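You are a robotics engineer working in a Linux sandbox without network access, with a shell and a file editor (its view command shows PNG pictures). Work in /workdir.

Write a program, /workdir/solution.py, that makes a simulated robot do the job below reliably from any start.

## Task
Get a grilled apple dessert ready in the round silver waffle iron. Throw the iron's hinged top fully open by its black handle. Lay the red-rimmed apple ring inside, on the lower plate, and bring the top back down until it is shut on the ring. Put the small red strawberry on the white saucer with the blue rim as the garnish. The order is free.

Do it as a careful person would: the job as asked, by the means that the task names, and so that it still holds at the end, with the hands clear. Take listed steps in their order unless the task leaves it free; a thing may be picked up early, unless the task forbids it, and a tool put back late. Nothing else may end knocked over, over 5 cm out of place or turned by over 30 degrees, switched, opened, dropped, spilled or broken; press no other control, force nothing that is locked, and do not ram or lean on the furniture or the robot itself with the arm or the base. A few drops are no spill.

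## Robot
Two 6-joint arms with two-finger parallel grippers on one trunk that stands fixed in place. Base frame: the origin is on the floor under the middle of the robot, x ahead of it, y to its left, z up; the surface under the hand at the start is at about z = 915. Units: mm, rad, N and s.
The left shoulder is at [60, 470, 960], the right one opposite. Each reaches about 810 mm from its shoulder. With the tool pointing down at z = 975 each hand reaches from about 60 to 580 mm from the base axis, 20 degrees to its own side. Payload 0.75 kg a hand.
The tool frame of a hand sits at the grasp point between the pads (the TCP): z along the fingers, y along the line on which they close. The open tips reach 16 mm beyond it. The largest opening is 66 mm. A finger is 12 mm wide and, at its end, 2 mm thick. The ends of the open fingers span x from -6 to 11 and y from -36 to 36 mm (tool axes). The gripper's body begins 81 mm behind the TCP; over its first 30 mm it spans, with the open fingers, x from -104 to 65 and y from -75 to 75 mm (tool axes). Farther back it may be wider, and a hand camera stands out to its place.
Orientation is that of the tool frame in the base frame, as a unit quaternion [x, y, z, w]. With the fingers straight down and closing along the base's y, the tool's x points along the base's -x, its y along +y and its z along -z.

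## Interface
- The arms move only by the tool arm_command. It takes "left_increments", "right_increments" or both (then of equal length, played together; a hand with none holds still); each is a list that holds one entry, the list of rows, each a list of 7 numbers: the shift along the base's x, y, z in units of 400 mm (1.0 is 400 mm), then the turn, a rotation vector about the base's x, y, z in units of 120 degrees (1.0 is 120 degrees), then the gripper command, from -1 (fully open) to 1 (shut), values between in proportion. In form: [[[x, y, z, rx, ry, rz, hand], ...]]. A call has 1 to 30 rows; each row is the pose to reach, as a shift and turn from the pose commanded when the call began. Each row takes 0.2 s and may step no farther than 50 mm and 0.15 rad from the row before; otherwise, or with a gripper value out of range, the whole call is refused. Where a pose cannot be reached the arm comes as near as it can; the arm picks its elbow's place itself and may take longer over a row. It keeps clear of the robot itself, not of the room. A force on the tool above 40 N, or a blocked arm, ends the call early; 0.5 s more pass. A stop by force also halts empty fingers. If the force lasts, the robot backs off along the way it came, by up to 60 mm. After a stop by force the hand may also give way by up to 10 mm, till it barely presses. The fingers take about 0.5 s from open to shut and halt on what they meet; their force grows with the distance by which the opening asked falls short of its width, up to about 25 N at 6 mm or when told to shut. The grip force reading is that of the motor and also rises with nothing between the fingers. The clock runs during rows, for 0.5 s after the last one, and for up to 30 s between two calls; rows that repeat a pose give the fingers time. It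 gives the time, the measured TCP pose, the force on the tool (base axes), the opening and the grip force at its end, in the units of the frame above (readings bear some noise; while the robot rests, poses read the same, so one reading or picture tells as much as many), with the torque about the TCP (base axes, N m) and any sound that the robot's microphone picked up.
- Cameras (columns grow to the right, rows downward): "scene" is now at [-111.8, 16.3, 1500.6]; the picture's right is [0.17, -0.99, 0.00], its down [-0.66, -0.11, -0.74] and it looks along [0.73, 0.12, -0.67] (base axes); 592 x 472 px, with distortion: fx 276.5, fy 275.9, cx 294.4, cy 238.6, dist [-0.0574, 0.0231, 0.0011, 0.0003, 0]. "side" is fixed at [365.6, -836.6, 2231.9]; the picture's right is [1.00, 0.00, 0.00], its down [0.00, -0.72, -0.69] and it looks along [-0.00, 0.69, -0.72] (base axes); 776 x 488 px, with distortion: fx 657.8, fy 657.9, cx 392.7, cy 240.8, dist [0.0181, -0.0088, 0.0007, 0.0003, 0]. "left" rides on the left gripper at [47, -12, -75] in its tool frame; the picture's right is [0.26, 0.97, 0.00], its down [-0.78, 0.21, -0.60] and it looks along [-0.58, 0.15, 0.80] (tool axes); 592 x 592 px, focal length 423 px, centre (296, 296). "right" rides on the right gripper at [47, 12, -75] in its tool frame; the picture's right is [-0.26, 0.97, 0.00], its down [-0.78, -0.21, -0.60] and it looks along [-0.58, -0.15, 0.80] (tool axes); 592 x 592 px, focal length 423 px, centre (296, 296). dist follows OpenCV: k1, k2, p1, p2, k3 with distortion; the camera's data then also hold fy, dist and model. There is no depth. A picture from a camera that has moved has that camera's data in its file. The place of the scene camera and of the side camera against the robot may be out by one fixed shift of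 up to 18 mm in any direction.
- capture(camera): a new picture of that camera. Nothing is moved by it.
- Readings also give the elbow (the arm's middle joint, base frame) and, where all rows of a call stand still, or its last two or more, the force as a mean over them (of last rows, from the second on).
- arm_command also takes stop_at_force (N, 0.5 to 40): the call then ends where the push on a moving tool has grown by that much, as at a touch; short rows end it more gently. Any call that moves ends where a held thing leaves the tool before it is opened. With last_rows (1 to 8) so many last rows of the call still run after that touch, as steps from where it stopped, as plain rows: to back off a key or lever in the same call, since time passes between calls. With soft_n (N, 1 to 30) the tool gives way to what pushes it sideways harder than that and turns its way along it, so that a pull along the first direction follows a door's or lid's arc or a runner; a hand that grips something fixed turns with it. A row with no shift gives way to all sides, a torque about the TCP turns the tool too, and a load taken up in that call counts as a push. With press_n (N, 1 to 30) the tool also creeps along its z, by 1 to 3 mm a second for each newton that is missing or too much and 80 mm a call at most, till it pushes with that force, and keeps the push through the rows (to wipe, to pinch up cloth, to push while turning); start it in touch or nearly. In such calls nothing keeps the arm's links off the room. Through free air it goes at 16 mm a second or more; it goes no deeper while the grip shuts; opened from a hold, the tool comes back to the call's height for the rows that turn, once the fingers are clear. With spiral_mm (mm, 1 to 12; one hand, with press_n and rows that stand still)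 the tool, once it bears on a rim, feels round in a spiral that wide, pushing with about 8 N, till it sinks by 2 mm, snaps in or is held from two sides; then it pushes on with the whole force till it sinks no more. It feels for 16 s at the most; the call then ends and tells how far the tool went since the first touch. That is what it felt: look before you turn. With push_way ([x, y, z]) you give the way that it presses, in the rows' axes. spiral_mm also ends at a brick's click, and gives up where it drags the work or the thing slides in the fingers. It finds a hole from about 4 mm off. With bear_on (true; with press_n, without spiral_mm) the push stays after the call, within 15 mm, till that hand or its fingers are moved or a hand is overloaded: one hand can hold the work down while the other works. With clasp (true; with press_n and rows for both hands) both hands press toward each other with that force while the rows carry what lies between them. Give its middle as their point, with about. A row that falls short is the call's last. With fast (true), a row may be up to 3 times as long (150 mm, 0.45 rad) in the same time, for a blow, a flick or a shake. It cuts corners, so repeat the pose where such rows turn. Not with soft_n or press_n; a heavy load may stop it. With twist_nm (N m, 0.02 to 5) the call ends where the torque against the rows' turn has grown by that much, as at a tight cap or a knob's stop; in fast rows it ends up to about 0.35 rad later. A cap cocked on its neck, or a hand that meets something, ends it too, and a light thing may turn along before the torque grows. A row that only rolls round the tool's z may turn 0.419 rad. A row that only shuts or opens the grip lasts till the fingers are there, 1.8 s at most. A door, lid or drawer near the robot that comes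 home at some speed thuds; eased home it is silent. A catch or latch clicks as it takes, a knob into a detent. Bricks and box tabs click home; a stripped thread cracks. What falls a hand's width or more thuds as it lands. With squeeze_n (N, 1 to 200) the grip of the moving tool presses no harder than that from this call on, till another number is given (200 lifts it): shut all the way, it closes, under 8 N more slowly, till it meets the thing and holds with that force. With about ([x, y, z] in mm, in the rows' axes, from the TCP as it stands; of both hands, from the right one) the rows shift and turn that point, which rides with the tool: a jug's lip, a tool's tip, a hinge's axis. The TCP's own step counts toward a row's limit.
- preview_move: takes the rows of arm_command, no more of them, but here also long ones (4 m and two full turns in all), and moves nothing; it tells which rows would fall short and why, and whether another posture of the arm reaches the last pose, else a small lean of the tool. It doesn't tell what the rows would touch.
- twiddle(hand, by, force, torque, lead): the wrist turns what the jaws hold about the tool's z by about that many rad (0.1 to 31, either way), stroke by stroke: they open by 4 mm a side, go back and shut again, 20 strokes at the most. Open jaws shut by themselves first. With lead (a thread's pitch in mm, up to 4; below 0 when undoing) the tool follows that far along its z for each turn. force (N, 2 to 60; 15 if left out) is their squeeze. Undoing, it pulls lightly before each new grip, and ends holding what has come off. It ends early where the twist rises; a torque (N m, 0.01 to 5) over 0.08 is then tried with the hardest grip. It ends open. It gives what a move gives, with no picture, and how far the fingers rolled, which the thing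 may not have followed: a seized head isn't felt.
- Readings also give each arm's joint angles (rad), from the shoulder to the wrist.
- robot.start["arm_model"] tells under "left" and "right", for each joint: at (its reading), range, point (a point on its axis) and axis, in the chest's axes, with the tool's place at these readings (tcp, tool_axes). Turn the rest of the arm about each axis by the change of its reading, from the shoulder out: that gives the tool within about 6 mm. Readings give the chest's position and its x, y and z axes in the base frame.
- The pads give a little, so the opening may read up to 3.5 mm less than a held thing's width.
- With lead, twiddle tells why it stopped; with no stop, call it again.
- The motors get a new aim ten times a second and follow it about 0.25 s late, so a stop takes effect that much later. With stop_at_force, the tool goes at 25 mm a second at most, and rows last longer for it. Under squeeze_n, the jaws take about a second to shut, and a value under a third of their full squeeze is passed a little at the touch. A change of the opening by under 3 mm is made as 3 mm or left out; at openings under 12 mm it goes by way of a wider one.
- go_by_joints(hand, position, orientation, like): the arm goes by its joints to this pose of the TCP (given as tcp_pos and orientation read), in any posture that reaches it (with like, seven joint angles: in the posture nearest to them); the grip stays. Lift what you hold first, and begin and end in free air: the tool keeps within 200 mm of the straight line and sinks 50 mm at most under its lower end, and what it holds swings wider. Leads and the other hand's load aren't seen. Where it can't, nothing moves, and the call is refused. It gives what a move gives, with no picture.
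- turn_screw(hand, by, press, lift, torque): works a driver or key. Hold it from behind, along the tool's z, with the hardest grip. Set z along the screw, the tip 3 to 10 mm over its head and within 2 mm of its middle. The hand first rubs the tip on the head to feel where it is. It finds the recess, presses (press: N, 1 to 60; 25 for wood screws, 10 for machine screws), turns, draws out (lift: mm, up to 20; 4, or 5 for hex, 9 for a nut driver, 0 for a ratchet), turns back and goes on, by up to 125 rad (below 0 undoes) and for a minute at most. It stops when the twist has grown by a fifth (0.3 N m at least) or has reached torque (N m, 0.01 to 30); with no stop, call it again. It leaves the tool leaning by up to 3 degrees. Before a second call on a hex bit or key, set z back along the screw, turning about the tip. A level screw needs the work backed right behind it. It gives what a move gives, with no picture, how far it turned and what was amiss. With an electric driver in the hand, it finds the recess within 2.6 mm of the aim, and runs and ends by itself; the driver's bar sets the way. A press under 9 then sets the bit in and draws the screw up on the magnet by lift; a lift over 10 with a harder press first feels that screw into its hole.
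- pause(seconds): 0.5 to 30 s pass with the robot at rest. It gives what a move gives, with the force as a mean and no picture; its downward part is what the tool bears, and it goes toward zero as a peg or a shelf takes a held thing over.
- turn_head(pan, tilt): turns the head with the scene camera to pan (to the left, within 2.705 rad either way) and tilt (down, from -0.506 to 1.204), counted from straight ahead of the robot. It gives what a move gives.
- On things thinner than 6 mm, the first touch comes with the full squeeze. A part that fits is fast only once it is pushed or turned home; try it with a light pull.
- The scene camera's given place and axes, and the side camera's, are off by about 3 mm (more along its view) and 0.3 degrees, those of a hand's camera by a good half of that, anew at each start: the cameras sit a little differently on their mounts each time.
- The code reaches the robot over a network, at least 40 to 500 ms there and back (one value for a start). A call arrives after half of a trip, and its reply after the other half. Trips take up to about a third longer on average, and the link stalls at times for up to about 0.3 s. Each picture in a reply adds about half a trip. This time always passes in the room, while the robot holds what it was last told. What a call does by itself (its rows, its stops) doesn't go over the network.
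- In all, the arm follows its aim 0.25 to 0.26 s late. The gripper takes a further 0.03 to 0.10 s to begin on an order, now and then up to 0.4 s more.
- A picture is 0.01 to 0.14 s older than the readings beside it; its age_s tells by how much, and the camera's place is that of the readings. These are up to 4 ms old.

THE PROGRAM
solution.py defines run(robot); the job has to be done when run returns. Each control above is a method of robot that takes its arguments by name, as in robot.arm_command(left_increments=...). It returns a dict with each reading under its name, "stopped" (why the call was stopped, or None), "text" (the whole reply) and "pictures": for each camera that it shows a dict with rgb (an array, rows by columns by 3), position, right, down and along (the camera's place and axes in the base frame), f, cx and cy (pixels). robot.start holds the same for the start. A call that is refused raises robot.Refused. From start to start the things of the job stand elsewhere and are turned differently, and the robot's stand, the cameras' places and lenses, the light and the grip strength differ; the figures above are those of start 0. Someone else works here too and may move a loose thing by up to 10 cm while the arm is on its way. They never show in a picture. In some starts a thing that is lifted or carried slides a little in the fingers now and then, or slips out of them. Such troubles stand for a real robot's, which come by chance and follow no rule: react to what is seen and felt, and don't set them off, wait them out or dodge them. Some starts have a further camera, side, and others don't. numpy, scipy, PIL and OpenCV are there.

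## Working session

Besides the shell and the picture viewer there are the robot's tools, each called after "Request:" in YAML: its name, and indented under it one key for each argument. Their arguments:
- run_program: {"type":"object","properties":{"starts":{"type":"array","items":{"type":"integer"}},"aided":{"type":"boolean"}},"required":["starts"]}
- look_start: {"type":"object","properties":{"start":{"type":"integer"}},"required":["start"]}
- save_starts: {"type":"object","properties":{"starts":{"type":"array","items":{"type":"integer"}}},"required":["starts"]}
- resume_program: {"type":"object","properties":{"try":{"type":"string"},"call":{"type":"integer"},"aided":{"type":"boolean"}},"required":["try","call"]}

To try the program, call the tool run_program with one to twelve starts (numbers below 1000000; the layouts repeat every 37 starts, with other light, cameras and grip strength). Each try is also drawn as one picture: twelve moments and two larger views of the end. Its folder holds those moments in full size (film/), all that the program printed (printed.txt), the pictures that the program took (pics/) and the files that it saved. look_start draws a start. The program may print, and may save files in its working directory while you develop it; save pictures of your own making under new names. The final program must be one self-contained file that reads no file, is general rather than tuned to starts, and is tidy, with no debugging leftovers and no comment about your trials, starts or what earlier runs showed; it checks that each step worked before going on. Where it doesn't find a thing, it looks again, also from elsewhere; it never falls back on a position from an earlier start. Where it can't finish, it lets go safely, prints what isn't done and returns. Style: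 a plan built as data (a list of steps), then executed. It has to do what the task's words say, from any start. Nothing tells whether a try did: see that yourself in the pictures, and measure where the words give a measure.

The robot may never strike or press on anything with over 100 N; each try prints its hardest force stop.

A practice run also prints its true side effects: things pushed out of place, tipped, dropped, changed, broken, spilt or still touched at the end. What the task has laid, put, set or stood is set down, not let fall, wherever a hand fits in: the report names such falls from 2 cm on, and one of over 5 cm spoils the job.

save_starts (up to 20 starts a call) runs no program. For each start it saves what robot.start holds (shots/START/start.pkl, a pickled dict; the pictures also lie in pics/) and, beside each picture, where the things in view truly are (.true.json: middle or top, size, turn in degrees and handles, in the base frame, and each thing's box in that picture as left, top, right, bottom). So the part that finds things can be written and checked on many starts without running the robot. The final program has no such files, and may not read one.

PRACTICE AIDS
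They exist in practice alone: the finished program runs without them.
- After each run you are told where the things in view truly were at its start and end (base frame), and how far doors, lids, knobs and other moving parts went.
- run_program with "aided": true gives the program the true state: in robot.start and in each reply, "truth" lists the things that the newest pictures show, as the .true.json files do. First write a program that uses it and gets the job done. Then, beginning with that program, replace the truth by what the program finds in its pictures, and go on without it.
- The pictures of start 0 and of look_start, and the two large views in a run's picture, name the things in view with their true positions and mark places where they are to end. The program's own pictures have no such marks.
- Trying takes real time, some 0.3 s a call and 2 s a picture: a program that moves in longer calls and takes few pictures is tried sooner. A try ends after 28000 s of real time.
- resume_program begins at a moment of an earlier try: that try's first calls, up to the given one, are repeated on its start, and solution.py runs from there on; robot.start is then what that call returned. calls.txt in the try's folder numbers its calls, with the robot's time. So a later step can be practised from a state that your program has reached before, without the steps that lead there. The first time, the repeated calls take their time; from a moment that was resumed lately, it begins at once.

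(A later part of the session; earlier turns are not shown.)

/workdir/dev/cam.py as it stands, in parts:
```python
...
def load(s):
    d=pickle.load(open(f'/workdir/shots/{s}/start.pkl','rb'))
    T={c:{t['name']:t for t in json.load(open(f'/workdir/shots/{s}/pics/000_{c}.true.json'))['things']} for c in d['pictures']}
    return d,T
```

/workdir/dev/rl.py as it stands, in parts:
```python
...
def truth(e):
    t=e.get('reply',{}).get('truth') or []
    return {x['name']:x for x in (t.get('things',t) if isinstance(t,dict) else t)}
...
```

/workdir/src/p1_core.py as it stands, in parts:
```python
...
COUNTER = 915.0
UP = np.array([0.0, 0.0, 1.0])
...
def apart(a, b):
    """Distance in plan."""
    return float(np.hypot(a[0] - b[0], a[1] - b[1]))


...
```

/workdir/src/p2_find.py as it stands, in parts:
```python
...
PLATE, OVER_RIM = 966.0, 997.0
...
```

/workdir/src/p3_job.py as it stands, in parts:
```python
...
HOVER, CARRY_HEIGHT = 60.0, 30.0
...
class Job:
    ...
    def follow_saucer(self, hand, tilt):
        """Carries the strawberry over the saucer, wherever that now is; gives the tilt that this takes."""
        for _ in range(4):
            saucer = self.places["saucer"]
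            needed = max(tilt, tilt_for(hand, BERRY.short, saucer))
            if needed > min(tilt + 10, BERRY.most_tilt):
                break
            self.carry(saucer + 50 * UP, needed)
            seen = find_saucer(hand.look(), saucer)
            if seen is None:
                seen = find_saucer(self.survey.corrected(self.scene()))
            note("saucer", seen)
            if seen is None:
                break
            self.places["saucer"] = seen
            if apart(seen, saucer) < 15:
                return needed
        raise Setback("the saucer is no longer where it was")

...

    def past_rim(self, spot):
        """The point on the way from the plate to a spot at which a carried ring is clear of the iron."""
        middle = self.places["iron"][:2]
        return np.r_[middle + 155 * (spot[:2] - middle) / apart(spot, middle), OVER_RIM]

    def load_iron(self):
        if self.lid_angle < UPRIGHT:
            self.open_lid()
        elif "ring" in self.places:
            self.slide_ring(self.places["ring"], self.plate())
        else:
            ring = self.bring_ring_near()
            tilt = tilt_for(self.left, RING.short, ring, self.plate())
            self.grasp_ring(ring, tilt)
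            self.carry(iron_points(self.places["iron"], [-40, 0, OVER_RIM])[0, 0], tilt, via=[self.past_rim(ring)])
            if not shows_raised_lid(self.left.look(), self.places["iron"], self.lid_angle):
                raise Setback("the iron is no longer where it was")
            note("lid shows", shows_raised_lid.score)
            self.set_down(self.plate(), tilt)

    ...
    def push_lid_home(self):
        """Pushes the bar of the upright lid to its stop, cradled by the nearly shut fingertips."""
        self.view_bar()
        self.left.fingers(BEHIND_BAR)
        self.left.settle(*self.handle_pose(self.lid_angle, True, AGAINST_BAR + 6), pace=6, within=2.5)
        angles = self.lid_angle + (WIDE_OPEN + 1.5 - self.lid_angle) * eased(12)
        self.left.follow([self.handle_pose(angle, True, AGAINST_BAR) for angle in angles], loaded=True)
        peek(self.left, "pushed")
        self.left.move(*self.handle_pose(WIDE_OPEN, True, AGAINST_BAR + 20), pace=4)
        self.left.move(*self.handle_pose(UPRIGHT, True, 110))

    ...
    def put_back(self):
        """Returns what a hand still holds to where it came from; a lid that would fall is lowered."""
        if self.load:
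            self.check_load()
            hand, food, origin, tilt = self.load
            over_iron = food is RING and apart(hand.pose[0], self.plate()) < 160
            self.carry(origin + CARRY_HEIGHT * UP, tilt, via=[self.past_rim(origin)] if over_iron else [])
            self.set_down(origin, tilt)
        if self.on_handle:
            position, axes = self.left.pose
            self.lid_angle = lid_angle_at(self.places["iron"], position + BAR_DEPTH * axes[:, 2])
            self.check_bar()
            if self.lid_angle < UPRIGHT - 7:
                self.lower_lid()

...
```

Request:
run_program:
  starts: [4,15,19]
  aided: true

```text
start 4: the program ran to its end; ended at 260 s after 114 calls; force stops 0; side effects: none; picture: runs/014_start4/film.png
truly, at the start (base frame, mm): waffle iron lid middle [593.0, 360.0, 1001.0], turned to -0.0 degrees (shut 0.0, open 100.0); apple ring middle [391.0, 211.0, 919.0], turned -81.0 degrees; hulled strawberry middle [421.0, -53.0, 930.0], turned -133.0 degrees; china saucer middle [477.0, -266.0, 927.0], turned -8.0 degrees; waffle iron power button middle [471.0, 382.0, 940.0], slid to -0.0 (shut 0.0, open 3.0); waffle iron middle [603.0, 360.0, 957.0], turned -90.0 degrees; corn cup middle [637.0, -391.0, 953.0], turned -140.0 degrees; frother start button middle [656.0, -610.0, 946.0], slid to -0.0 (shut 0.0, open 3.0); spice drawer middle [540.0, -475.0, 777.0], slid to 0.0 (shut 0.0, open 384.0)
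truly, at the end (base frame, mm): waffle iron lid middle [593.0, 360.0, 1001.0], turned to -0.0 degrees (shut 0.0, open 100.0); apple ring middle [604.0, 360.0, 970.0], turned -67.0 degrees; hulled strawberry middle [478.0, -263.0, 939.0], turned -156.0 degrees; china saucer middle [477.0, -266.0, 927.0], turned -8.0 degrees; waffle iron power button middle [471.0, 382.0, 940.0], slid to -0.0 (shut 0.0, open 3.0)
truly, parts that move: waffle iron lid turns from 0 (shut) to 100 (open) degrees: -0 at the start, -0 to 100 on the way, -0 at the end; waffle iron power button slides from 0 (shut) to 3 (open) mm: -0 at the start, -0 to -0 on the way, -0 at the end; frother start button slides from 0 (shut) to 3 (open) mm: -0 at the start, -0 to -0 on the way, -0 at the end; spice drawer slides from 0 (shut) to 384 (open) mm: 0 at the start, 0 to 0 on the way, 0 at the end; popper power button slides from 0 (shut) to 3 (open) mm: -0 at the start, -0 to -0 on the way, -0 at the end; popper hood turns from 0 (shut) to 110 (open) degrees: -0 at the start, -0 to -0 on the way, -0 at the end; candle drawer slides from 0 (shut) to 384 (open) mm: 0 at the start, 0 to 0 on the way, 0 at the end
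The dessert is ready.

start 15: the program ran to its end; ended at 244 s after 119 calls; force stops 0; side effects: none; picture: runs/014_start15/film.png
truly, at the start (base frame, mm): waffle iron lid middle [543.0, 210.0, 1001.0], turned to -0.0 degrees (shut 0.0, open 100.0); apple ring middle [308.0, -96.0, 919.0], turned -61.0 degrees; hulled strawberry middle [392.0, -152.0, 930.0], turned -3.0 degrees; china saucer middle [461.0, -359.0, 927.0], turned -39.0 degrees; waffle iron power button middle [421.0, 232.0, 940.0], slid to -0.0 (shut 0.0, open 3.0); corn cup middle [587.0, -541.0, 953.0], turned -140.0 degrees; waffle iron middle [553.0, 210.0, 957.0], turned -90.0 degrees; popper power button middle [654.0, -308.0, 984.0], slid to -0.0 (shut 0.0, open 3.0); stand mixer beater middle [570.0, 800.0, 1046.0], turned to 0.0 degrees (shut 0.0, open 180.0); mixer bowl middle [570.0, 782.0, 1031.0], turned -90.0 degrees
truly, at the end (base frame, mm): waffle iron lid middle [542.0, 210.0, 1001.0], turned to -0.0 degrees (shut 0.0, open 100.0); apple ring middle [554.0, 209.0, 970.0], turned -18.0 degrees; hulled strawberry middle [467.0, -357.0, 939.0], turned -30.0 degrees; china saucer middle [461.0, -359.0, 927.0], turned -39.0 degrees; waffle iron power button middle [420.0, 236.0, 940.0], slid to -0.0 (shut 0.0, open 3.0); corn cup middle [587.0, -541.0, 953.0], turned -140.0 degrees
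truly, parts that move: waffle iron lid turns from 0 (shut) to 100 (open) degrees: -0 at the start, -0 to 100 on the way, -0 at the end; waffle iron power button slides from 0 (shut) to 3 (open) mm: -0 at the start, -0 to -0 on the way, -0 at the end; popper power button slides from 0 (shut) to 3 (open) mm: -0 at the start, -0 to -0 on the way, -0 at the end; stand mixer beater turns from 0 (shut) to 180 (open) degrees: 0 at the start, 0 to 0 on the way, 0 at the end; popper hood turns from 0 (shut) to 110 (open) degrees: -0 at the start, -0 to -0 on the way, -0 at the end; candle drawer slides from 0 (shut) to 384 (open) mm: 0 at the start, 0 to 0 on the way, 0 at the end; spice drawer slides from 0 (shut) to 384 (open) mm: 0 at the start, 0 to 0 on the way, 0 at the end; frother start button slides from 0 (shut) to 3 (open) mm: -0 at the start, -0 to -0 on the way, -0 at the end
The dessert is ready.

start 19: the program ran to its end; ended at 234 s after 119 calls; force stops 0; side effects: none; picture: runs/014_start19/film.png
truly, at the start (base frame, mm): waffle iron lid middle [543.0, 260.0, 1001.0], turned to -0.0 degrees (shut 0.0, open 100.0); apple ring middle [453.0, -134.0, 919.0], turned 92.0 degrees; hulled strawberry middle [387.0, -48.0, 930.0], turned -152.0 degrees; china saucer middle [363.0, -311.0, 927.0], turned 55.0 degrees; waffle iron power button middle [421.0, 282.0, 940.0], slid to -0.0 (shut 0.0, open 3.0); corn cup middle [587.0, -491.0, 953.0], turned -140.0 degrees; waffle iron middle [553.0, 260.0, 957.0], turned -90.0 degrees; spice drawer middle [490.0, -575.0, 777.0], slid to 0.0 (shut 0.0, open 384.0); frother start button middle [606.0, -710.0, 946.0], slid to -0.0 (shut 0.0, open 3.0); popper power button middle [654.0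, -258.0, 984.0], slid to -0.0 (shut 0.0, open 3.0)
truly, at the end (base frame, mm): waffle iron lid middle [543.0, 260.0, 1001.0], turned to -0.0 degrees (shut 0.0, open 100.0); apple ring middle [556.0, 261.0, 970.0], turned 134.0 degrees; hulled strawberry middle [363.0, -312.0, 939.0], turned -177.0 degrees; china saucer middle [363.0, -311.0, 927.0], turned 55.0 degrees; waffle iron power button middle [421.0, 282.0, 940.0], slid to -0.0 (shut 0.0, open 3.0); corn cup middle [587.0, -491.0, 953.0], turned -140.0 degrees
truly, parts that move: waffle iron lid turns from 0 (shut) to 100 (open) degrees: -0 at the start, -0 to 100 on the way, -0 at the end; waffle iron power button slides from 0 (shut) to 3 (open) mm: -0 at the start, -0 to -0 on the way, -0 at the end; spice drawer slides from 0 (shut) to 384 (open) mm: 0 at the start, 0 to 0 on the way, 0 at the end; frother start button slides from 0 (shut) to 3 (open) mm: -0 at the start, -0 to -0 on the way, -0 at the end; popper power button slides from 0 (shut) to 3 (open) mm: -0 at the start, -0 to -0 on the way, -0 at the end; candle drawer slides from 0 (shut) to 384 (open) mm: 0 at the start, 0 to 0 on the way, 0 at the end; popper hood turns from 0 (shut) to 110 (open) degrees: -0 at the start, -0 to -0 on the way, -0 at the end
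The dessert is ready.
```

```bash
cd /workdir/dev; cat > rep.py <<'E'
import pickle,glob,sys,re,numpy as np
from rl import truth
def rep(f,full=False):
    L=pickle.load(open(f,'rb')); out=[]; tilt=0; F=0; prev=None; drops=[]; wbar=[]; looks=[0,0]; T0={}
    for i,e in enumerate(L):
        r=e.get('reply',{})
        if e['kind']=='note':
            t=re.sub(r'np\.float64|array|[\[\]\(\),]','',e['text']); t=re.sub(r'(\d+\.\d)\d+',r'\1',t) if not t.startswith(('iron','bar')) else re.sub(r'(\d+\.\d\d)\d+',r'\1',t); t=re.sub(r'np.int64| 915\.',' ',t); t=re.sub(r' +',' ',t)
            if full or t.split()[0] in('TROUBLE','trial','angle','button','lid','garnish','slide') or 'None' in t and not t.startswith('loaded'): out.append(f'{i}:{t}')
        if 'ok' in e: looks[bool(e['ok'])]+=1
        if e['kind']=='arm_command':
            sd=[k for k in e['args'] if 'incr' in k][0].split('_')[0]
            F=max(F,np.linalg.norm(r[sd+'_wrist_force']))
            T=truth(e); tilt=max(tilt,T.get('waffle iron',{}).get('tilt',0))
            if sd=='left' and r['left_gripper_force']>8 and r['left_width']<25: wbar.append(r['left_width'])
            if prev is not None and prev[1].get(sd+'_gripper_force',0)>2 and r[sd+'_gripper_force']<1:
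                for n in('apple ring','hulled strawberry'):
                    if n in T and n in prev[0] and np.linalg.norm(np.subtract(T[n]['centre'],r[sd+'_tcp_pos']))<45 and T[n]['centre'][2]>935: drops.append((n[0],*(np.subtract(prev[0][n]['centre'],T[n]['centre'])).astype(int).tolist()))
            prev=T,r
    print(f.split('/')[-2],f'F{F:.0f} irontilt{tilt} drops{drops} looks{looks} bar',wbar); print('   ',' | '.join(out))
for f in sorted(glob.glob(f'/workdir/runs/{int(sys.argv[1]):03d}_start{sys.argv[2] if len(sys.argv)>2 else "*"}/log.pkl')): rep(f,len(sys.argv)>3)
E
python3 rep.py 14; python3 rl.py 14 15 40 100
```

```text
014_start15 F30 irontilt2 drops[('h', -2, -1, 2), ('a', 0, 0, 0)] looks[2, 17] bar [18.0, 18.0, 17.7, 15.0, 18.0, 18.0, 17.7, 15.3]
    9:garnish right 12 | 41:button 1.0 277.0 | 56:angle 90.6 -0.1 -1.5 1.9 | 106:trial -72 59.1 59.1 | 115:lid shows 40 40 | 134:angle 99.1 0.3 -1.7 0.7
014_start19 F29 irontilt2 drops[('h', 0, 1, 2), ('a', 0, 0, 0)] looks[2, 17] bar [17.8, 17.8, 17.8, 15.2, 17.8, 14.4, 17.8, 17.4]
    9:garnish right 12 | 42:button 0.5 332.7 | 57:angle 90.7 0.1 -1.2 1.1 | 107:trial -65 58.7 58.7 | 116:lid shows 46 44 | 134:angle 99.2 0.3 -1.2 0.6
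014_start4 F29 irontilt2 drops[('h', 0, 0, 0), ('a', 0, 0, 0)] looks[2, 16] bar [17.8, 17.8, 17.8, 16.7, 17.8, 17.8, 17.8, 17.8]
    9:garnish right 12 | 42:button 1.5 | 57:angle 90.8 0.2 1. 0.1 | 90:trial -47 54.3 54.3 | 101:trial -29 59.4 59.4 | 109:lid shows 50 50 | 127:angle 99.2 -0.2 -2.7 -0.9
40 pic left look True [-0.8  1.   1.1  0.1  0.2 -0.1] lid -0.0 I[553,210,957] R[308,-96,919] B[467,-357,939] S[461,-359,927]
41 # button [1.0190914136969134, 277.05844274411794]
42 l w 32.1 0.0 
43 l  [ 388.  220. 1017.] err [-0.6  1.4  0.6] F [-7. 12. -3.] w 32.1 
44 l  [ 407.  216. 1002.] err [-0.3  1.4  0. ] F [-10.   9.   0.] w 32.1 
45 l w 18.0 12.9 
46 l L [ 510.  216. 1202.] err [-0.3 -0.8 -2.7] F [-20.  13. -16.] w 18.0 
47 l w 23.1 0.8 
48 l L [ 508.  216. 1201.] err [ 1.2 -0.3 -3.6] F [ 13. -11.   3.] w 23.1 
49 l w 17.7 13.2 
50 l L [ 675.  216. 1247.] err [ 0.8  0.1 -0.2] F [-2. -0.  7.] w 15.0 
51 l w 31.8 0.0 
52 l  [ 650.  220. 1249.] err [ 1.6  0.4 -2.5] F [ 21. -13.   6.] w 31.8 
53 l  [ 639.  222. 1249.] err [ 0.7  0.2 -1.4] F [ 21. -11.   6.] w 31.8 
54 pic left look False [0. 0. 0. 0. 0. 0.] lid 90.1 I[553,210,957] R[308,-96,919] B[467,-357,939] S[461,-359,927]
55 # bar [ 675.5  212.8 1248.8] 0.6735826
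56 # angle 90.6 [-0.1 -1.5  1.9]
57 l w 11.1 0.0 
58 l  [ 648.  218. 1251.] err [-0.3 -4.1 -3.8] F [-18.  13.  -9.] w 9.9 
59 l  [ 648.  218. 1251.] err [-0.  -2.6  0.5] F [ 1.  1. -8.] w 9.9 
60 l  [ 648.  218. 1251.] err [-0.7 -2.2 -0.9] F [ 20. -14.   5.] w 9.9 
61 l L [ 702.  217. 1237.] err [ 1.  -2.2 -4. ] F [-27.   9.  -6.] w 9.9 
62 pic left pushed lid 100.0 I[554,210,959]t2 R[308,-96,919] B[467,-357,939] S[461,-359,927]
63 l  [ 677.  221. 1234.] err [-0.7 -2.6 -1.5] F [ 24. -10.   2.] w 9.9 
64 l  [ 566.  234. 1255.] err [ 0.3 -0.3  0.1] F [16. -8.  4.] w 9.9 
65 l  [ 313.  175. 1185.] err [ 0.7  0.9 -1.9] F [ 13. -18.  17.] w 9.9 
66 l w 65.7 0.0 
67 pic left look True [ 0.9  0.  -0.2 -0.1 -0.  -0. ] lid 100.0 I[553,210,957] R[308,-96,919] B[467,-357,939] S[461,-359,927]
68 # iron [array([562.6, 214.5,   0.2]), np.float64(98.44444444444444)] [0.07, 0.62]
69 l  [ 315.  177. 1185.] err [-0.3  0.3  1. ] F [ -2.   2. -10.] w 65.7 
70 pic left look True [-0.   0.3 -0.   0.   0.   0. ] lid 100.0 I[553,210,957] R[308,-96,919] B[467,-357,939] S[461,-359,927]
71 # iron [array([562.8, 214.5,   0.2]), np.float64(98.44444444444444)] [0.07, 0.65]
72 # loaded None
73 l  [ 220.  540. 1180.] err [-1.7  0.8  0.7] F [ -6.  -3. -14.] w 65.7 
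74 pic scene  lid 100.0 R[308,-96,919] B[467,-357,939] S[461,-359,927]
75 # search ring [314.3 -91.5 915. ]
76 r w 65.7 0.0 
77 r  [ 272. -155. 1075.] err [-0.  -0.3 -0.1] F [ -7. -11.  -6.] w 65.7 
78 pic right look True [ 0.4 -0.3  0.7  0.1 -0.2  0.1] lid 100.0 R[308,-96,919] B[467,-357,939] S[461,-359,927]
79 # close in [314.8 -91.8 915. ]
80 r  [ 289. -130.  990.] err [-0.5  0.2  0. ] F [1. 1. 8.] w 65.7 
81 pic right look True [-0.4 -0.1 -0.4  0.  -0.   0. ] lid 100.0 I[553,210,957] R[308,-96,919] B[467,-357,939] S[461,-359,927]
82 # close in [314.6 -92.  915. ]
83 r w 0.0 6.4 
84 r  [312. -82. 951.] err [-0.2 -0.9 -1.4] F [ -8. -14.  -2.] w 0.0 
85 r L [312. -82. 935.] err [0.5 1.1 4.5] F [ 2.  3. 14.] w 0.0 
86 r L [312. -35. 935.] err [ 2.5 -0.1  4.5] F [ -7. -17.   2.] w 0.0 
87 r  [312. -35. 975.] err [ 0.2 -0.2 -1.2] F [  0.  -1. -10.] w 0.0 
88 r  [ 312.  -35. 1085.] err [ 0.1  0.2 -1.4] F [ -9. -17.  -9.] w 0.0 
89 r  [ 220. -540. 1180.] err [0.4 0.2 3.7] F [ -6.   5. -14.] w 0.0 
90 pic scene  lid 100.0 R[311,-49,919] B[467,-357,939] S[461,-359,927]
91 # search ring [318.1 -44.2 915. ]
92 l  [ 289.   13. 1079.] err [-3.2 -0.4 -4.2] F [-10.  23. -13.] w 65.7 
93 pic left look True [-1.4 -0.7  0.5 -0.1  0.1  0. ] lid 100.0 I[553,210,957] R[311,-49,919] B[467,-357,939] S[461,-359,927]
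94 # close in [318.  -44.7 915. ]
95 l  [301. -11. 992.] err [ 0.1  1.6 -2.2] F [ 2. -4.  8.] w 65.7 
96 pic left look True [-0.2 -0.2  0.4  0.1  0.1 -0. ] lid 100.0 I[553,210,957] R[311,-49,919] B[467,-357,939] S[461,-359,927]
97 # close in [317.9 -44.9 915. ]
98 l  [308. -15. 946.] err [-2.   1.4 -1.8] F [ 0. -2.  6.] w 65.7 
99 l  [308. -15. 934.] err [-0.8  0.9 -1.4] F [ 2. -6. 10.] w 65.7 
100 l  [310. -20. 934.] err [-1.7  3.  -1.5] F [-11.  22.  -1.] w 65.7 
```

```bash
cd /workdir/src; cat > /workdir/dev/sub.py <<'E'
def sub(f,*pairs):
    f='/workdir/src/'+f; s=open(f).read()
    for a,b in pairs:
        assert s.count(a)==1,(s.count(a),a)
        s=s.replace(a,b)
    open(f,'w').write(s)
E
cat > /workdir/dev/build.sh <<'E'
cd /workdir/src; cat p1_core.py p2_find.py p3_job.py harness.py > ../solution.py; python3 -c "import ast;ast.parse(open('../solution.py').read())"; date
E
cd ../dev; python3 - <<'E'
from sub import sub
sub('p3_job.py',
('WIDE_OPEN + 1.5 - self','WIDE_OPEN + 0.7 - self'),
('saucer + 50 * UP','saucer + 46 * UP'),
('''    def past_rim(self, spot):
        """The point on the way from the plate to a spot at which a carried ring is clear of the iron."""
        middle = self.places["iron"][:2]
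        return np.r_[middle + 155 * (spot[:2] - middle) / apart(spot, middle), OVER_RIM]
''','''    def ramp(self, spot):
        """The foot and the top of the rise by which a ring is carried from a spot over the iron's rim."""
        middle = self.places["iron"][:2]
        distance = apart(spot, middle)
        return [np.r_[middle + min(1, radius / distance) * (spot[:2] - middle), level]
                for radius, level in ((210, COUNTER + CARRY_HEIGHT), (152, OVER_RIM))]
'''),
('via=[self.past_rim(ring)]','via=self.ramp(ring)'),
('via=[self.past_rim(origin)] if','via=self.ramp(origin)[::-1] if'),
)
E
sh build.sh
```

```text
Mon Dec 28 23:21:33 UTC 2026
```

Request:
run_program:
  starts: [40,42,44,47,49,50,55,58,59,64,68,72]
  aided: true

```text
start 40: the program ran to its end; ended at 214 s after 104 calls; force stops 0; side effects: none; picture: runs/015_start40/film.png
truly, at the start (base frame, mm): waffle iron lid middle [543.0, 610.0, 1001.0], turned to -0.0 degrees (shut 0.0, open 100.0); apple ring middle [474.0, 285.0, 919.0], turned 92.0 degrees; hulled strawberry middle [283.0, 144.0, 930.0], turned -104.0 degrees; china saucer middle [460.0, 86.0, 927.0], turned -69.0 degrees; waffle iron power button middle [421.0, 632.0, 940.0], slid to -0.0 (shut 0.0, open 3.0); waffle iron middle [553.0, 610.0, 957.0], turned -90.0 degrees; frother start button middle [606.0, -360.0, 946.0], slid to -0.0 (shut 0.0, open 3.0); frother jug middle [680.0, -385.0, 1005.0], turned -90.0 degrees; candle drawer middle [490.0, 525.0, 777.0], slid to 0.0 (shut 0.0, open 384.0); kettle switch middle [603.0, -697.0, 953.0], turned to 0.0 degrees (shut 0.0, open 14.0); kettle lid middle [701.0, -645.0, 1130.0], turned to -0.0 degrees (shut 0.0, open 82.0);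 milk frother middle [666.0, -360.0, 929.0], turned -90.0 degrees
truly, at the end (base frame, mm): waffle iron lid middle [543.0, 610.0, 1001.0], turned to -0.0 degrees (shut 0.0, open 100.0); apple ring middle [551.0, 609.0, 970.0], turned 141.0 degrees; hulled strawberry middle [463.0, 84.0, 939.0], turned -91.0 degrees; china saucer middle [460.0, 86.0, 927.0], turned -69.0 degrees; waffle iron power button middle [421.0, 632.0, 940.0], slid to -0.0 (shut 0.0, open 3.0); waffle iron middle [553.0, 610.0, 957.0], turned -90.0 degrees
truly, parts that move: waffle iron lid turns from 0 (shut) to 100 (open) degrees: -0 at the start, -0 to 100 on the way, -0 at the end; waffle iron power button slides from 0 (shut) to 3 (open) mm: -0 at the start, -0 to -0 on the way, -0 at the end; frother start button slides from 0 (shut) to 3 (open) mm: -0 at the start, -0 to -0 on the way, -0 at the end; candle drawer slides from 0 (shut) to 384 (open) mm: 0 at the start, 0 to 0 on the way, 0 at the end; kettle switch turns from 0 (shut) to 14 (open) degrees: 0 at the start, 0 to 0 on the way, 0 at the end; kettle lid turns from 0 (shut) to 82 (open) degrees: -0 at the start, -0 to -0 on the way, -0 at the end; popper power button slides from 0 (shut) to 3 (open) mm: -0 at the start, -0 to -0 on the way, -0 at the end; popper hood turns from 0 (shut) to 110 (open) degrees: -0 at the start, -0 to -0 on the way, -0 at the end
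The dessert is ready.

start 42: the program ran to its end; ended at 231 s after 107 calls; force stops 0; side effects: none; picture: runs/015_start42/film.png
truly, at the start (base frame, mm): waffle iron lid middle [543.0, 210.0, 1001.0], turned to -0.0 degrees (shut 0.0, open 100.0); apple ring middle [416.0, -12.0, 919.0], turned -82.0 degrees; hulled strawberry middle [435.0, -158.0, 930.0], turned -154.0 degrees; china saucer middle [357.0, -331.0, 927.0], turned 5.0 degrees; waffle iron power button middle [421.0, 232.0, 940.0], slid to -0.0 (shut 0.0, open 3.0); corn cup middle [587.0, -541.0, 953.0], turned -140.0 degrees; waffle iron middle [553.0, 210.0, 957.0], turned -90.0 degrees; popper power button middle [654.0, -308.0, 984.0], slid to -0.0 (shut 0.0, open 3.0); mixer bowl middle [570.0, 782.0, 1031.0], turned -90.0 degrees
truly, at the end (base frame, mm): waffle iron lid middle [544.0, 210.0, 1001.0], turned to -0.0 degrees (shut 0.0, open 100.0); apple ring middle [553.0, 212.0, 970.0], turned -47.0 degrees; hulled strawberry middle [358.0, -329.0, 939.0], turned -168.0 degrees; china saucer middle [357.0, -331.0, 927.0], turned 5.0 degrees; waffle iron power button middle [421.0, 232.0, 940.0], slid to -0.0 (shut 0.0, open 3.0); corn cup middle [587.0, -541.0, 953.0], turned -140.0 degrees
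truly, parts that move: waffle iron lid turns from 0 (shut) to 100 (open) degrees: -0 at the start, -0 to 100 on the way, -0 at the end; waffle iron power button slides from 0 (shut) to 3 (open) mm: -0 at the start, -0 to -0 on the way, -0 at the end; popper power button slides from 0 (shut) to 3 (open) mm: -0 at the start, -0 to -0 on the way, -0 at the end; popper hood turns from 0 (shut) to 110 (open) degrees: -0 at the start, -0 to -0 on the way, -0 at the end; candle drawer slides from 0 (shut) to 384 (open) mm: 0 at the start, 0 to 0 on the way, 0 at the end; spice drawer slides from 0 (shut) to 384 (open) mm: 0 at the start, 0 to 0 on the way, 0 at the end
The dessert is ready.

start 44: the program ran to its end; ended at 226 s after 106 calls; force stops 0; side effects: none; picture: runs/015_start44/film.png
truly, at the start (base frame, mm): waffle iron lid middle [593.0, 360.0, 1001.0], turned to -0.0 degrees (shut 0.0, open 100.0); apple ring middle [491.0, 69.0, 919.0], turned 43.0 degrees; hulled strawberry middle [356.0, 90.0, 930.0], turned 44.0 degrees; china saucer middle [418.0, -288.0, 927.0], turned -80.0 degrees; waffle iron power button middle [471.0, 382.0, 940.0], slid to -0.0 (shut 0.0, open 3.0); waffle iron middle [603.0, 360.0, 957.0], turned -90.0 degrees; corn cup middle [637.0, -391.0, 953.0], turned -140.0 degrees; frother start button middle [656.0, -610.0, 946.0], slid to -0.0 (shut 0.0, open 3.0)
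truly, at the end (base frame, mm): waffle iron lid middle [591.0, 359.0, 1001.0], turned to -0.0 degrees (shut 0.0, open 100.0); apple ring middle [600.0, 361.0, 970.0], turned 80.0 degrees; hulled strawberry middle [414.0, -289.0, 939.0], turned 8.0 degrees; china saucer middle [418.0, -288.0, 927.0], turned -80.0 degrees; waffle iron power button middle [470.0, 385.0, 940.0], slid to -0.0 (shut 0.0, open 3.0)
truly, parts that move: waffle iron lid turns from 0 (shut) to 100 (open) degrees: -0 at the start, -0 to 100 on the way, -0 at the end; waffle iron power button slides from 0 (shut) to 3 (open) mm: -0 at the start, -0 to -0 on the way, -0 at the end; frother start button slides from 0 (shut) to 3 (open) mm: -0 at the start, -0 to -0 on the way, -0 at the end; popper power button slides from 0 (shut) to 3 (open) mm: -0 at the start, -0 to -0 on the way, -0 at the end; candle drawer slides from 0 (shut) to 384 (open) mm: 0 at the start, 0 to 0 on the way, 0 at the end; spice drawer slides from 0 (shut) to 384 (open) mm: 0 at the start, 0 to 0 on the way, 0 at the end; popper hood turns from 0 (shut) to 110 (open) degrees: -0 at the start, -0 to -0 on the way, -0 at the end
The dessert is ready.

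start 47: the program ran to its end; ended at 380 s after 159 calls; force stops 0; side effects: none; picture: runs/015_start47/film.png
truly, at the start (base frame, mm): waffle iron lid middle [543.0, 260.0, 1001.0], turned to -0.0 degrees (shut 0.0, open 100.0); apple ring middle [439.0, -109.0, 919.0], turned 3.0 degrees; hulled strawberry middle [321.0, -184.0, 930.0], turned 156.0 degrees; china saucer middle [388.0, -381.0, 927.0], turned 42.0 degrees; waffle iron power button middle [421.0, 282.0, 940.0], slid to -0.0 (shut 0.0, open 3.0); corn cup middle [587.0, -491.0, 953.0], turned -140.0 degrees; waffle iron middle [553.0, 260.0, 957.0], turned -90.0 degrees; spice drawer middle [490.0, -575.0, 777.0], slid to 0.0 (shut 0.0, open 384.0); frother start button middle [606.0, -710.0, 946.0], slid to -0.0 (shut 0.0, open 3.0); popper power button middle [654.0, -258.0, 984.0], slid to -0.0 (shut 0.0, open 3.0)
truly, at the end (base frame, mm): waffle iron lid middle [543.0, 260.0, 1001.0], turned to -0.0 degrees (shut 0.0, open 100.0); apple ring middle [556.0, 262.0, 970.0], turned 40.0 degrees; hulled strawberry middle [394.0, -380.0, 939.0], turned 124.0 degrees; china saucer middle [388.0, -381.0, 927.0], turned 42.0 degrees; waffle iron power button middle [421.0, 282.0, 940.0], slid to -0.0 (shut 0.0, open 3.0); corn cup middle [587.0, -491.0, 953.0], turned -140.0 degrees
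truly, parts that move: waffle iron lid turns from 0 (shut) to 100 (open) degrees: -0 at the start, -0 to 100 on the way, -0 at the end; waffle iron power button slides from 0 (shut) to 3 (open) mm: -0 at the start, -0 to -0 on the way, -0 at the end; spice drawer slides from 0 (shut) to 384 (open) mm: 0 at the start, 0 to 0 on the way, 0 at the end; frother start button slides from 0 (shut) to 3 (open) mm: -0 at the start, -0 to -0 on the way, -0 at the end; popper power button slides from 0 (shut) to 3 (open) mm: -0 at the start, -0 to -0 on the way, -0 at the end; popper hood turns from 0 (shut) to 110 (open) degrees: -0 at the start, -0 to -0 on the way, -0 at the end; candle drawer slides from 0 (shut) to 384 (open) mm: 0 at the start, 0 to 0 on the way, 0 at the end
The dessert is ready.

start 49: the program ran to its end; ended at 234 s after 118 calls; force stops 0; side effects: none; picture: runs/015_start49/film.png
truly, at the start (base frame, mm): waffle iron lid middle [543.0, 310.0, 1001.0], turned to -0.0 degrees (shut 0.0, open 100.0); apple ring middle [482.0, 20.0, 919.0], turned 78.0 degrees; hulled strawberry middle [355.0, -74.0, 930.0], turned -156.0 degrees; china saucer middle [396.0, -303.0, 927.0], turned -134.0 degrees; waffle iron power button middle [421.0, 332.0, 940.0], slid to -0.0 (shut 0.0, open 3.0); corn cup middle [587.0, -441.0, 953.0], turned -140.0 degrees; waffle iron middle [553.0, 310.0, 957.0], turned -90.0 degrees; frother start button middle [606.0, -660.0, 946.0], slid to -0.0 (shut 0.0, open 3.0); spice drawer middle [490.0, -525.0, 777.0], slid to 0.0 (shut 0.0, open 384.0)
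truly, at the end (base frame, mm): waffle iron lid middle [543.0, 310.0, 1001.0], turned to -0.0 degrees (shut 0.0, open 100.0); apple ring middle [557.0, 310.0, 970.0], turned 115.0 degrees; hulled strawberry middle [401.0, -299.0, 939.0], turned 178.0 degrees; china saucer middle [396.0, -303.0, 927.0], turned -134.0 degrees; waffle iron power button middle [421.0, 332.0, 940.0], slid to -0.0 (shut 0.0, open 3.0)
truly, parts that move: waffle iron lid turns from 0 (shut) to 100 (open) degrees: -0 at the start, -0 to 100 on the way, -0 at the end; waffle iron power button slides from 0 (shut) to 3 (open) mm: -0 at the start, -0 to -0 on the way, -0 at the end; frother start button slides from 0 (shut) to 3 (open) mm: -0 at the start, -0 to -0 on the way, -0 at the end; spice drawer slides from 0 (shut) to 384 (open) mm: 0 at the start, 0 to 0 on the way, 0 at the end; popper power button slides from 0 (shut) to 3 (open) mm: -0 at the start, -0 to -0 on the way, -0 at the end; popper hood turns from 0 (shut) to 110 (open) degrees: -0 at the start, -0 to -0 on the way, -0 at the end; candle drawer slides from 0 (shut) to 384 (open) mm: 0 at the start, 0 to 0 on the way, 0 at the end
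The dessert is ready.

start 50: the program ran to its end; ended at 253 s after 116 calls; force stops 0; side effects: none; picture: runs/015_start50/film.png
truly, at the start (base frame, mm): waffle iron lid middle [543.0, 310.0, 1001.0], turned to -0.0 degrees (shut 0.0, open 100.0); apple ring middle [308.0, -35.0, 919.0], turned -77.0 degrees; hulled strawberry middle [424.0, -24.0, 930.0], turned -64.0 degrees; china saucer middle [425.0, -287.0, 927.0], turned 8.0 degrees; waffle iron power button middle [421.0, 332.0, 940.0], slid to -0.0 (shut 0.0, open 3.0); corn cup middle [587.0, -441.0, 953.0], turned -140.0 degrees; waffle iron middle [553.0, 310.0, 957.0], turned -90.0 degrees; frother start button middle [606.0, -660.0, 946.0], slid to -0.0 (shut 0.0, open 3.0); spice drawer middle [490.0, -525.0, 777.0], slid to 0.0 (shut 0.0, open 384.0)
truly, at the end (base frame, mm): waffle iron lid middle [543.0, 310.0, 1001.0], turned to -0.0 degrees (shut 0.0, open 100.0); apple ring middle [560.0, 309.0, 970.0], turned -36.0 degrees; hulled strawberry middle [426.0, -286.0, 939.0], turned -88.0 degrees; china saucer middle [425.0, -287.0, 927.0], turned 8.0 degrees; waffle iron power button middle [421.0, 332.0, 940.0], slid to -0.0 (shut 0.0, open 3.0)
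truly, parts that move: waffle iron lid turns from 0 (shut) to 100 (open) degrees: -0 at the start, -0 to 100 on the way, -0 at the end; waffle iron power button slides from 0 (shut) to 3 (open) mm: -0 at the start, -0 to -0 on the way, -0 at the end; frother start button slides from 0 (shut) to 3 (open) mm: -0 at the start, -0 to -0 on the way, -0 at the end; spice drawer slides from 0 (shut) to 384 (open) mm: 0 at the start, 0 to 0 on the way, 0 at the end; popper power button slides from 0 (shut) to 3 (open) mm: -0 at the start, -0 to -0 on the way, -0 at the end; popper hood turns from 0 (shut) to 110 (open) degrees: -0 at the start, -0 to -0 on the way, -0 at the end; candle drawer slides from 0 (shut) to 384 (open) mm: 0 at the start, 0 to 0 on the way, 0 at the end
The dessert is ready.

start 55: the program ran to its end; ended at 215 s after 110 calls; force stops 0; side effects: none; picture: runs/015_start55/film.png
truly, at the start (base frame, mm): waffle iron lid middle [593.0, 360.0, 1001.0], turned to -0.0 degrees (shut 0.0, open 100.0); apple ring middle [410.0, 175.0, 919.0], turned 121.0 degrees; hulled strawberry middle [382.0, -28.0, 930.0], turned -48.0 degrees; china saucer middle [527.0, -152.0, 927.0], turned -64.0 degrees; waffle iron power button middle [471.0, 382.0, 940.0], slid to -0.0 (shut 0.0, open 3.0); waffle iron middle [603.0, 360.0, 957.0], turned -90.0 degrees; corn cup middle [637.0, -391.0, 953.0], turned -140.0 degrees; frother start button middle [656.0, -610.0, 946.0], slid to -0.0 (shut 0.0, open 3.0)
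truly, at the end (base frame, mm): waffle iron lid middle [593.0, 360.0, 1001.0], turned to -0.0 degrees (shut 0.0, open 100.0); apple ring middle [602.0, 363.0, 970.0], turned 146.0 degrees; hulled strawberry middle [529.0, -151.0, 939.0], turned -68.0 degrees; china saucer middle [527.0, -152.0, 927.0], turned -64.0 degrees; waffle iron power button middle [471.0, 382.0, 940.0], slid to -0.0 (shut 0.0, open 3.0)
truly, parts that move: waffle iron lid turns from 0 (shut) to 100 (open) degrees: -0 at the start, -0 to 100 on the way, -0 at the end; waffle iron power button slides from 0 (shut) to 3 (open) mm: -0 at the start, -0 to -0 on the way, -0 at the end; frother start button slides from 0 (shut) to 3 (open) mm: -0 at the start, -0 to -0 on the way, -0 at the end; popper power button slides from 0 (shut) to 3 (open) mm: -0 at the start, -0 to -0 on the way, -0 at the end; candle drawer slides from 0 (shut) to 384 (open) mm: 0 at the start, 0 to 0 on the way, 0 at the end; popper hood turns from 0 (shut) to 110 (open) degrees: -0 at the start, -0 to -0 on the way, -0 at the end; spice drawer slides from 0 (shut) to 384 (open) mm: 0 at the start, 0 to 0 on the way, 0 at the end
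The dessert is ready.

start 58: the program ran to its end; ended at 248 s after 111 calls; force stops 0; side effects: none; picture: runs/015_start58/film.png
truly, at the start (base frame, mm): waffle iron lid middle [593.0, 460.0, 1001.0], turned to -0.0 degrees (shut 0.0, open 100.0); apple ring middle [376.0, 194.0, 919.0], turned 173.0 degrees; hulled strawberry middle [389.0, 57.0, 930.0], turned 69.0 degrees; china saucer middle [537.0, -83.0, 927.0], turned -107.0 degrees; waffle iron power button middle [471.0, 482.0, 940.0], slid to -0.0 (shut 0.0, open 3.0); waffle iron middle [603.0, 460.0, 957.0], turned -90.0 degrees; frother start button middle [656.0, -510.0, 946.0], slid to -0.0 (shut 0.0, open 3.0); corn cup middle [637.0, -291.0, 953.0], turned -140.0 degrees
truly, at the end (base frame, mm): waffle iron lid middle [593.0, 460.0, 1001.0], turned to -0.0 degrees (shut 0.0, open 100.0); apple ring middle [604.0, 461.0, 970.0], turned -160.0 degrees; hulled strawberry middle [538.0, -83.0, 939.0], turned 50.0 degrees; china saucer middle [537.0, -83.0, 927.0], turned -107.0 degrees; waffle iron power button middle [471.0, 482.0, 940.0], slid to -0.0 (shut 0.0, open 3.0)
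truly, parts that move: waffle iron lid turns from 0 (shut) to 100 (open) degrees: -0 at the start, -0 to 100 on the way, -0 at the end; waffle iron power button slides from 0 (shut) to 3 (open) mm: -0 at the start, -0 to -0 on the way, -0 at the end; frother start button slides from 0 (shut) to 3 (open) mm: -0 at the start, -0 to -0 on the way, -0 at the end; popper power button slides from 0 (shut) to 3 (open) mm: -0 at the start, -0 to -0 on the way, -0 at the end; popper hood turns from 0 (shut) to 110 (open) degrees: -0 at the start, -0 to -0 on the way, -0 at the end; candle drawer slides from 0 (shut) to 384 (open) mm: 0 at the start, 0 to 0 on the way, 0 at the end; spice drawer slides from 0 (shut) to 384 (open) mm: 0 at the start, 0 to 0 on the way, 0 at the end
The dessert is ready.

start 59: the program ran to its end; ended at 347 s after 158 calls; force stops 0; side effects: none; picture: runs/015_start59/film.png
truly, at the start (base frame, mm): waffle iron lid middle [543.0, 210.0, 1001.0], turned to -0.0 degrees (shut 0.0, open 100.0); apple ring middle [411.0, 49.0, 919.0], turned -10.0 degrees; hulled strawberry middle [337.0, -156.0, 930.0], turned -136.0 degrees; china saucer middle [409.0, -367.0, 927.0], turned 48.0 degrees; waffle iron power button middle [421.0, 232.0, 940.0], slid to -0.0 (shut 0.0, open 3.0); corn cup middle [587.0, -541.0, 953.0], turned -140.0 degrees; waffle iron middle [553.0, 210.0, 957.0], turned -90.0 degrees; popper power button middle [654.0, -308.0, 984.0], slid to -0.0 (shut 0.0, open 3.0); stand mixer beater middle [570.0, 800.0, 1046.0], turned to 0.0 degrees (shut 0.0, open 180.0); mixer bowl middle [570.0, 782.0, 1031.0], turned -90.0 degrees
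truly, at the end (base frame, mm): waffle iron lid middle [543.0, 210.0, 1001.0], turned to -0.0 degrees (shut 0.0, open 100.0); apple ring middle [556.0, 214.0, 970.0], turned -5.0 degrees; hulled strawberry middle [413.0, -365.0, 939.0], turned -169.0 degrees; china saucer middle [409.0, -367.0, 927.0], turned 48.0 degrees; waffle iron power button middle [421.0, 232.0, 940.0], slid to -0.0 (shut 0.0, open 3.0); corn cup middle [587.0, -541.0, 953.0], turned -140.0 degrees
truly, parts that move: waffle iron lid turns from 0 (shut) to 100 (open) degrees: -0 at the start, -0 to 100 on the way, -0 at the end; waffle iron power button slides from 0 (shut) to 3 (open) mm: -0 at the start, -0 to -0 on the way, -0 at the end; popper power button slides from 0 (shut) to 3 (open) mm: -0 at the start, -0 to -0 on the way, -0 at the end; stand mixer beater turns from 0 (shut) to 180 (open) degrees: 0 at the start, 0 to 0 on the way, 0 at the end; popper hood turns from 0 (shut) to 110 (open) degrees: -0 at the start, -0 to -0 on the way, -0 at the end; candle drawer slides from 0 (shut) to 384 (open) mm: 0 at the start, 0 to 0 on the way, 0 at the end; spice drawer slides from 0 (shut) to 384 (open) mm: 0 at the start, 0 to 0 on the way, 0 at the end; frother start button slides from 0 (shut) to 3 (open) mm: -0 at the start, -0 to -0 on the way, -0 at the end
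The dessert is ready.

start 64: the program ran to its end; ended at 228 s after 103 calls; force stops 0; side effects: none; picture: runs/015_start64/film.png
truly, at the start (base frame, mm): waffle iron lid middle [543.0, 310.0, 1001.0], turned to -0.0 degrees (shut 0.0, open 100.0); apple ring middle [302.0, 39.0, 919.0], turned -18.0 degrees; hulled strawberry middle [396.0, -107.0, 930.0], turned -102.0 degrees; china saucer middle [405.0, -301.0, 927.0], turned -23.0 degrees; waffle iron power button middle [421.0, 332.0, 940.0], slid to -0.0 (shut 0.0, open 3.0); corn cup middle [587.0, -441.0, 953.0], turned -140.0 degrees; waffle iron middle [553.0, 310.0, 957.0], turned -90.0 degrees; frother start button middle [606.0, -660.0, 946.0], slid to -0.0 (shut 0.0, open 3.0); spice drawer middle [490.0, -525.0, 777.0], slid to 0.0 (shut 0.0, open 384.0)
truly, at the end (base frame, mm): waffle iron lid middle [543.0, 310.0, 1001.0], turned to -0.0 degrees (shut 0.0, open 100.0); apple ring middle [553.0, 310.0, 970.0], turned 35.0 degrees; hulled strawberry middle [409.0, -300.0, 939.0], turned -123.0 degrees; china saucer middle [405.0, -301.0, 927.0], turned -23.0 degrees; waffle iron power button middle [421.0, 332.0, 940.0], slid to -0.0 (shut 0.0, open 3.0)
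truly, parts that move: waffle iron lid turns from 0 (shut) to 100 (open) degrees: -0 at the start, -0 to 100 on the way, -0 at the end; waffle iron power button slides from 0 (shut) to 3 (open) mm: -0 at the start, -0 to -0 on the way, -0 at the end; frother start button slides from 0 (shut) to 3 (open) mm: -0 at the start, -0 to -0 on the way, -0 at the end; spice drawer slides from 0 (shut) to 384 (open) mm: 0 at the start, 0 to 0 on the way, 0 at the end; popper power button slides from 0 (shut) to 3 (open) mm: -0 at the start, -0 to -0 on the way, -0 at the end; popper hood turns from 0 (shut) to 110 (open) degrees: -0 at the start, -0 to -0 on the way, -0 at the end; candle drawer slides from 0 (shut) to 384 (open) mm: 0 at the start, 0 to 0 on the way, 0 at the end
The dessert is ready.

start 68: the program ran to its end; ended at 215 s after 109 calls; force stops 0; side effects: none; picture: runs/015_start68/film.png
truly, at the start (base frame, mm): waffle iron lid middle [593.0, 360.0, 1001.0], turned to -0.0 degrees (shut 0.0, open 100.0); apple ring middle [535.0, 149.0, 919.0], turned 148.0 degrees; hulled strawberry middle [351.0, -25.0, 930.0], turned -163.0 degrees; china saucer middle [420.0, -204.0, 927.0], turned 19.0 degrees; waffle iron power button middle [471.0, 382.0, 940.0], slid to -0.0 (shut 0.0, open 3.0); waffle iron middle [603.0, 360.0, 957.0], turned -90.0 degrees; corn cup middle [637.0, -391.0, 953.0], turned -140.0 degrees; frother start button middle [656.0, -610.0, 946.0], slid to -0.0 (shut 0.0, open 3.0); spice drawer middle [540.0, -475.0, 777.0], slid to 0.0 (shut 0.0, open 384.0)
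truly, at the end (base frame, mm): waffle iron lid middle [593.0, 360.0, 1001.0], turned to -0.0 degrees (shut 0.0, open 100.0); apple ring middle [600.0, 360.0, 970.0], turned -178.0 degrees; hulled strawberry middle [430.0, -205.0, 939.0], turned 174.0 degrees; china saucer middle [420.0, -204.0, 927.0], turned 19.0 degrees; waffle iron power button middle [471.0, 382.0, 940.0], slid to -0.0 (shut 0.0, open 3.0)
truly, parts that move: waffle iron lid turns from 0 (shut) to 100 (open) degrees: -0 at the start, -0 to 100 on the way, -0 at the end; waffle iron power button slides from 0 (shut) to 3 (open) mm: -0 at the start, -0 to -0 on the way, -0 at the end; frother start button slides from 0 (shut) to 3 (open) mm: -0 at the start, -0 to -0 on the way, -0 at the end; spice drawer slides from 0 (shut) to 384 (open) mm: 0 at the start, 0 to 0 on the way, 0 at the end; popper power button slides from 0 (shut) to 3 (open) mm: -0 at the start, -0 to -0 on the way, -0 at the end; candle drawer slides from 0 (shut) to 384 (open) mm: 0 at the start, 0 to 0 on the way, 0 at the end; popper hood turns from 0 (shut) to 110 (open) degrees: -0 at the start, -0 to -0 on the way, -0 at the end
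The dessert is ready.

start 72: the program ran to its end; ended at 266 s after 137 calls; force stops 0; side effects: none; picture: runs/015_start72/film.png
truly, at the start (base frame, mm): waffle iron lid middle [593.0, 360.0, 1001.0], turned to -0.0 degrees (shut 0.0, open 100.0); apple ring middle [558.0, 152.0, 919.0], turned -29.0 degrees; hulled strawberry middle [359.0, 74.0, 930.0], turned 81.0 degrees; china saucer middle [484.0, -53.0, 927.0], turned 19.0 degrees; waffle iron power button middle [471.0, 382.0, 940.0], slid to -0.0 (shut 0.0, open 3.0); waffle iron middle [603.0, 360.0, 957.0], turned -90.0 degrees; corn cup middle [637.0, -391.0, 953.0], turned -140.0 degrees; frother start button middle [656.0, -610.0, 946.0], slid to -0.0 (shut 0.0, open 3.0); spice drawer middle [540.0, -475.0, 777.0], slid to 0.0 (shut 0.0, open 384.0)
truly, at the end (base frame, mm): waffle iron lid middle [592.0, 359.0, 1001.0], turned to -0.0 degrees (shut 0.0, open 100.0); apple ring middle [607.0, 358.0, 970.0], turned -28.0 degrees; hulled strawberry middle [482.0, -54.0, 939.0], turned 67.0 degrees; china saucer middle [484.0, -53.0, 927.0], turned 19.0 degrees; waffle iron power button middle [470.0, 385.0, 940.0], slid to -0.0 (shut 0.0, open 3.0)
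truly, parts that move: waffle iron lid turns from 0 (shut) to 100 (open) degrees: -0 at the start, -0 to 100 on the way, -0 at the end; waffle iron power button slides from 0 (shut) to 3 (open) mm: -0 at the start, -0 to -0 on the way, -0 at the end; frother start button slides from 0 (shut) to 3 (open) mm: -0 at the start, -0 to -0 on the way, -0 at the end; spice drawer slides from 0 (shut) to 384 (open) mm: 0 at the start, 0 to 0 on the way, 0 at the end; popper power button slides from 0 (shut) to 3 (open) mm: -0 at the start, -0 to -0 on the way, -0 at the end; candle drawer slides from 0 (shut) to 384 (open) mm: 0 at the start, 0 to 0 on the way, 0 at the end; popper hood turns from 0 (shut) to 110 (open) degrees: -0 at the start, -0 to -0 on the way, -0 at the end
The dessert is ready.
```

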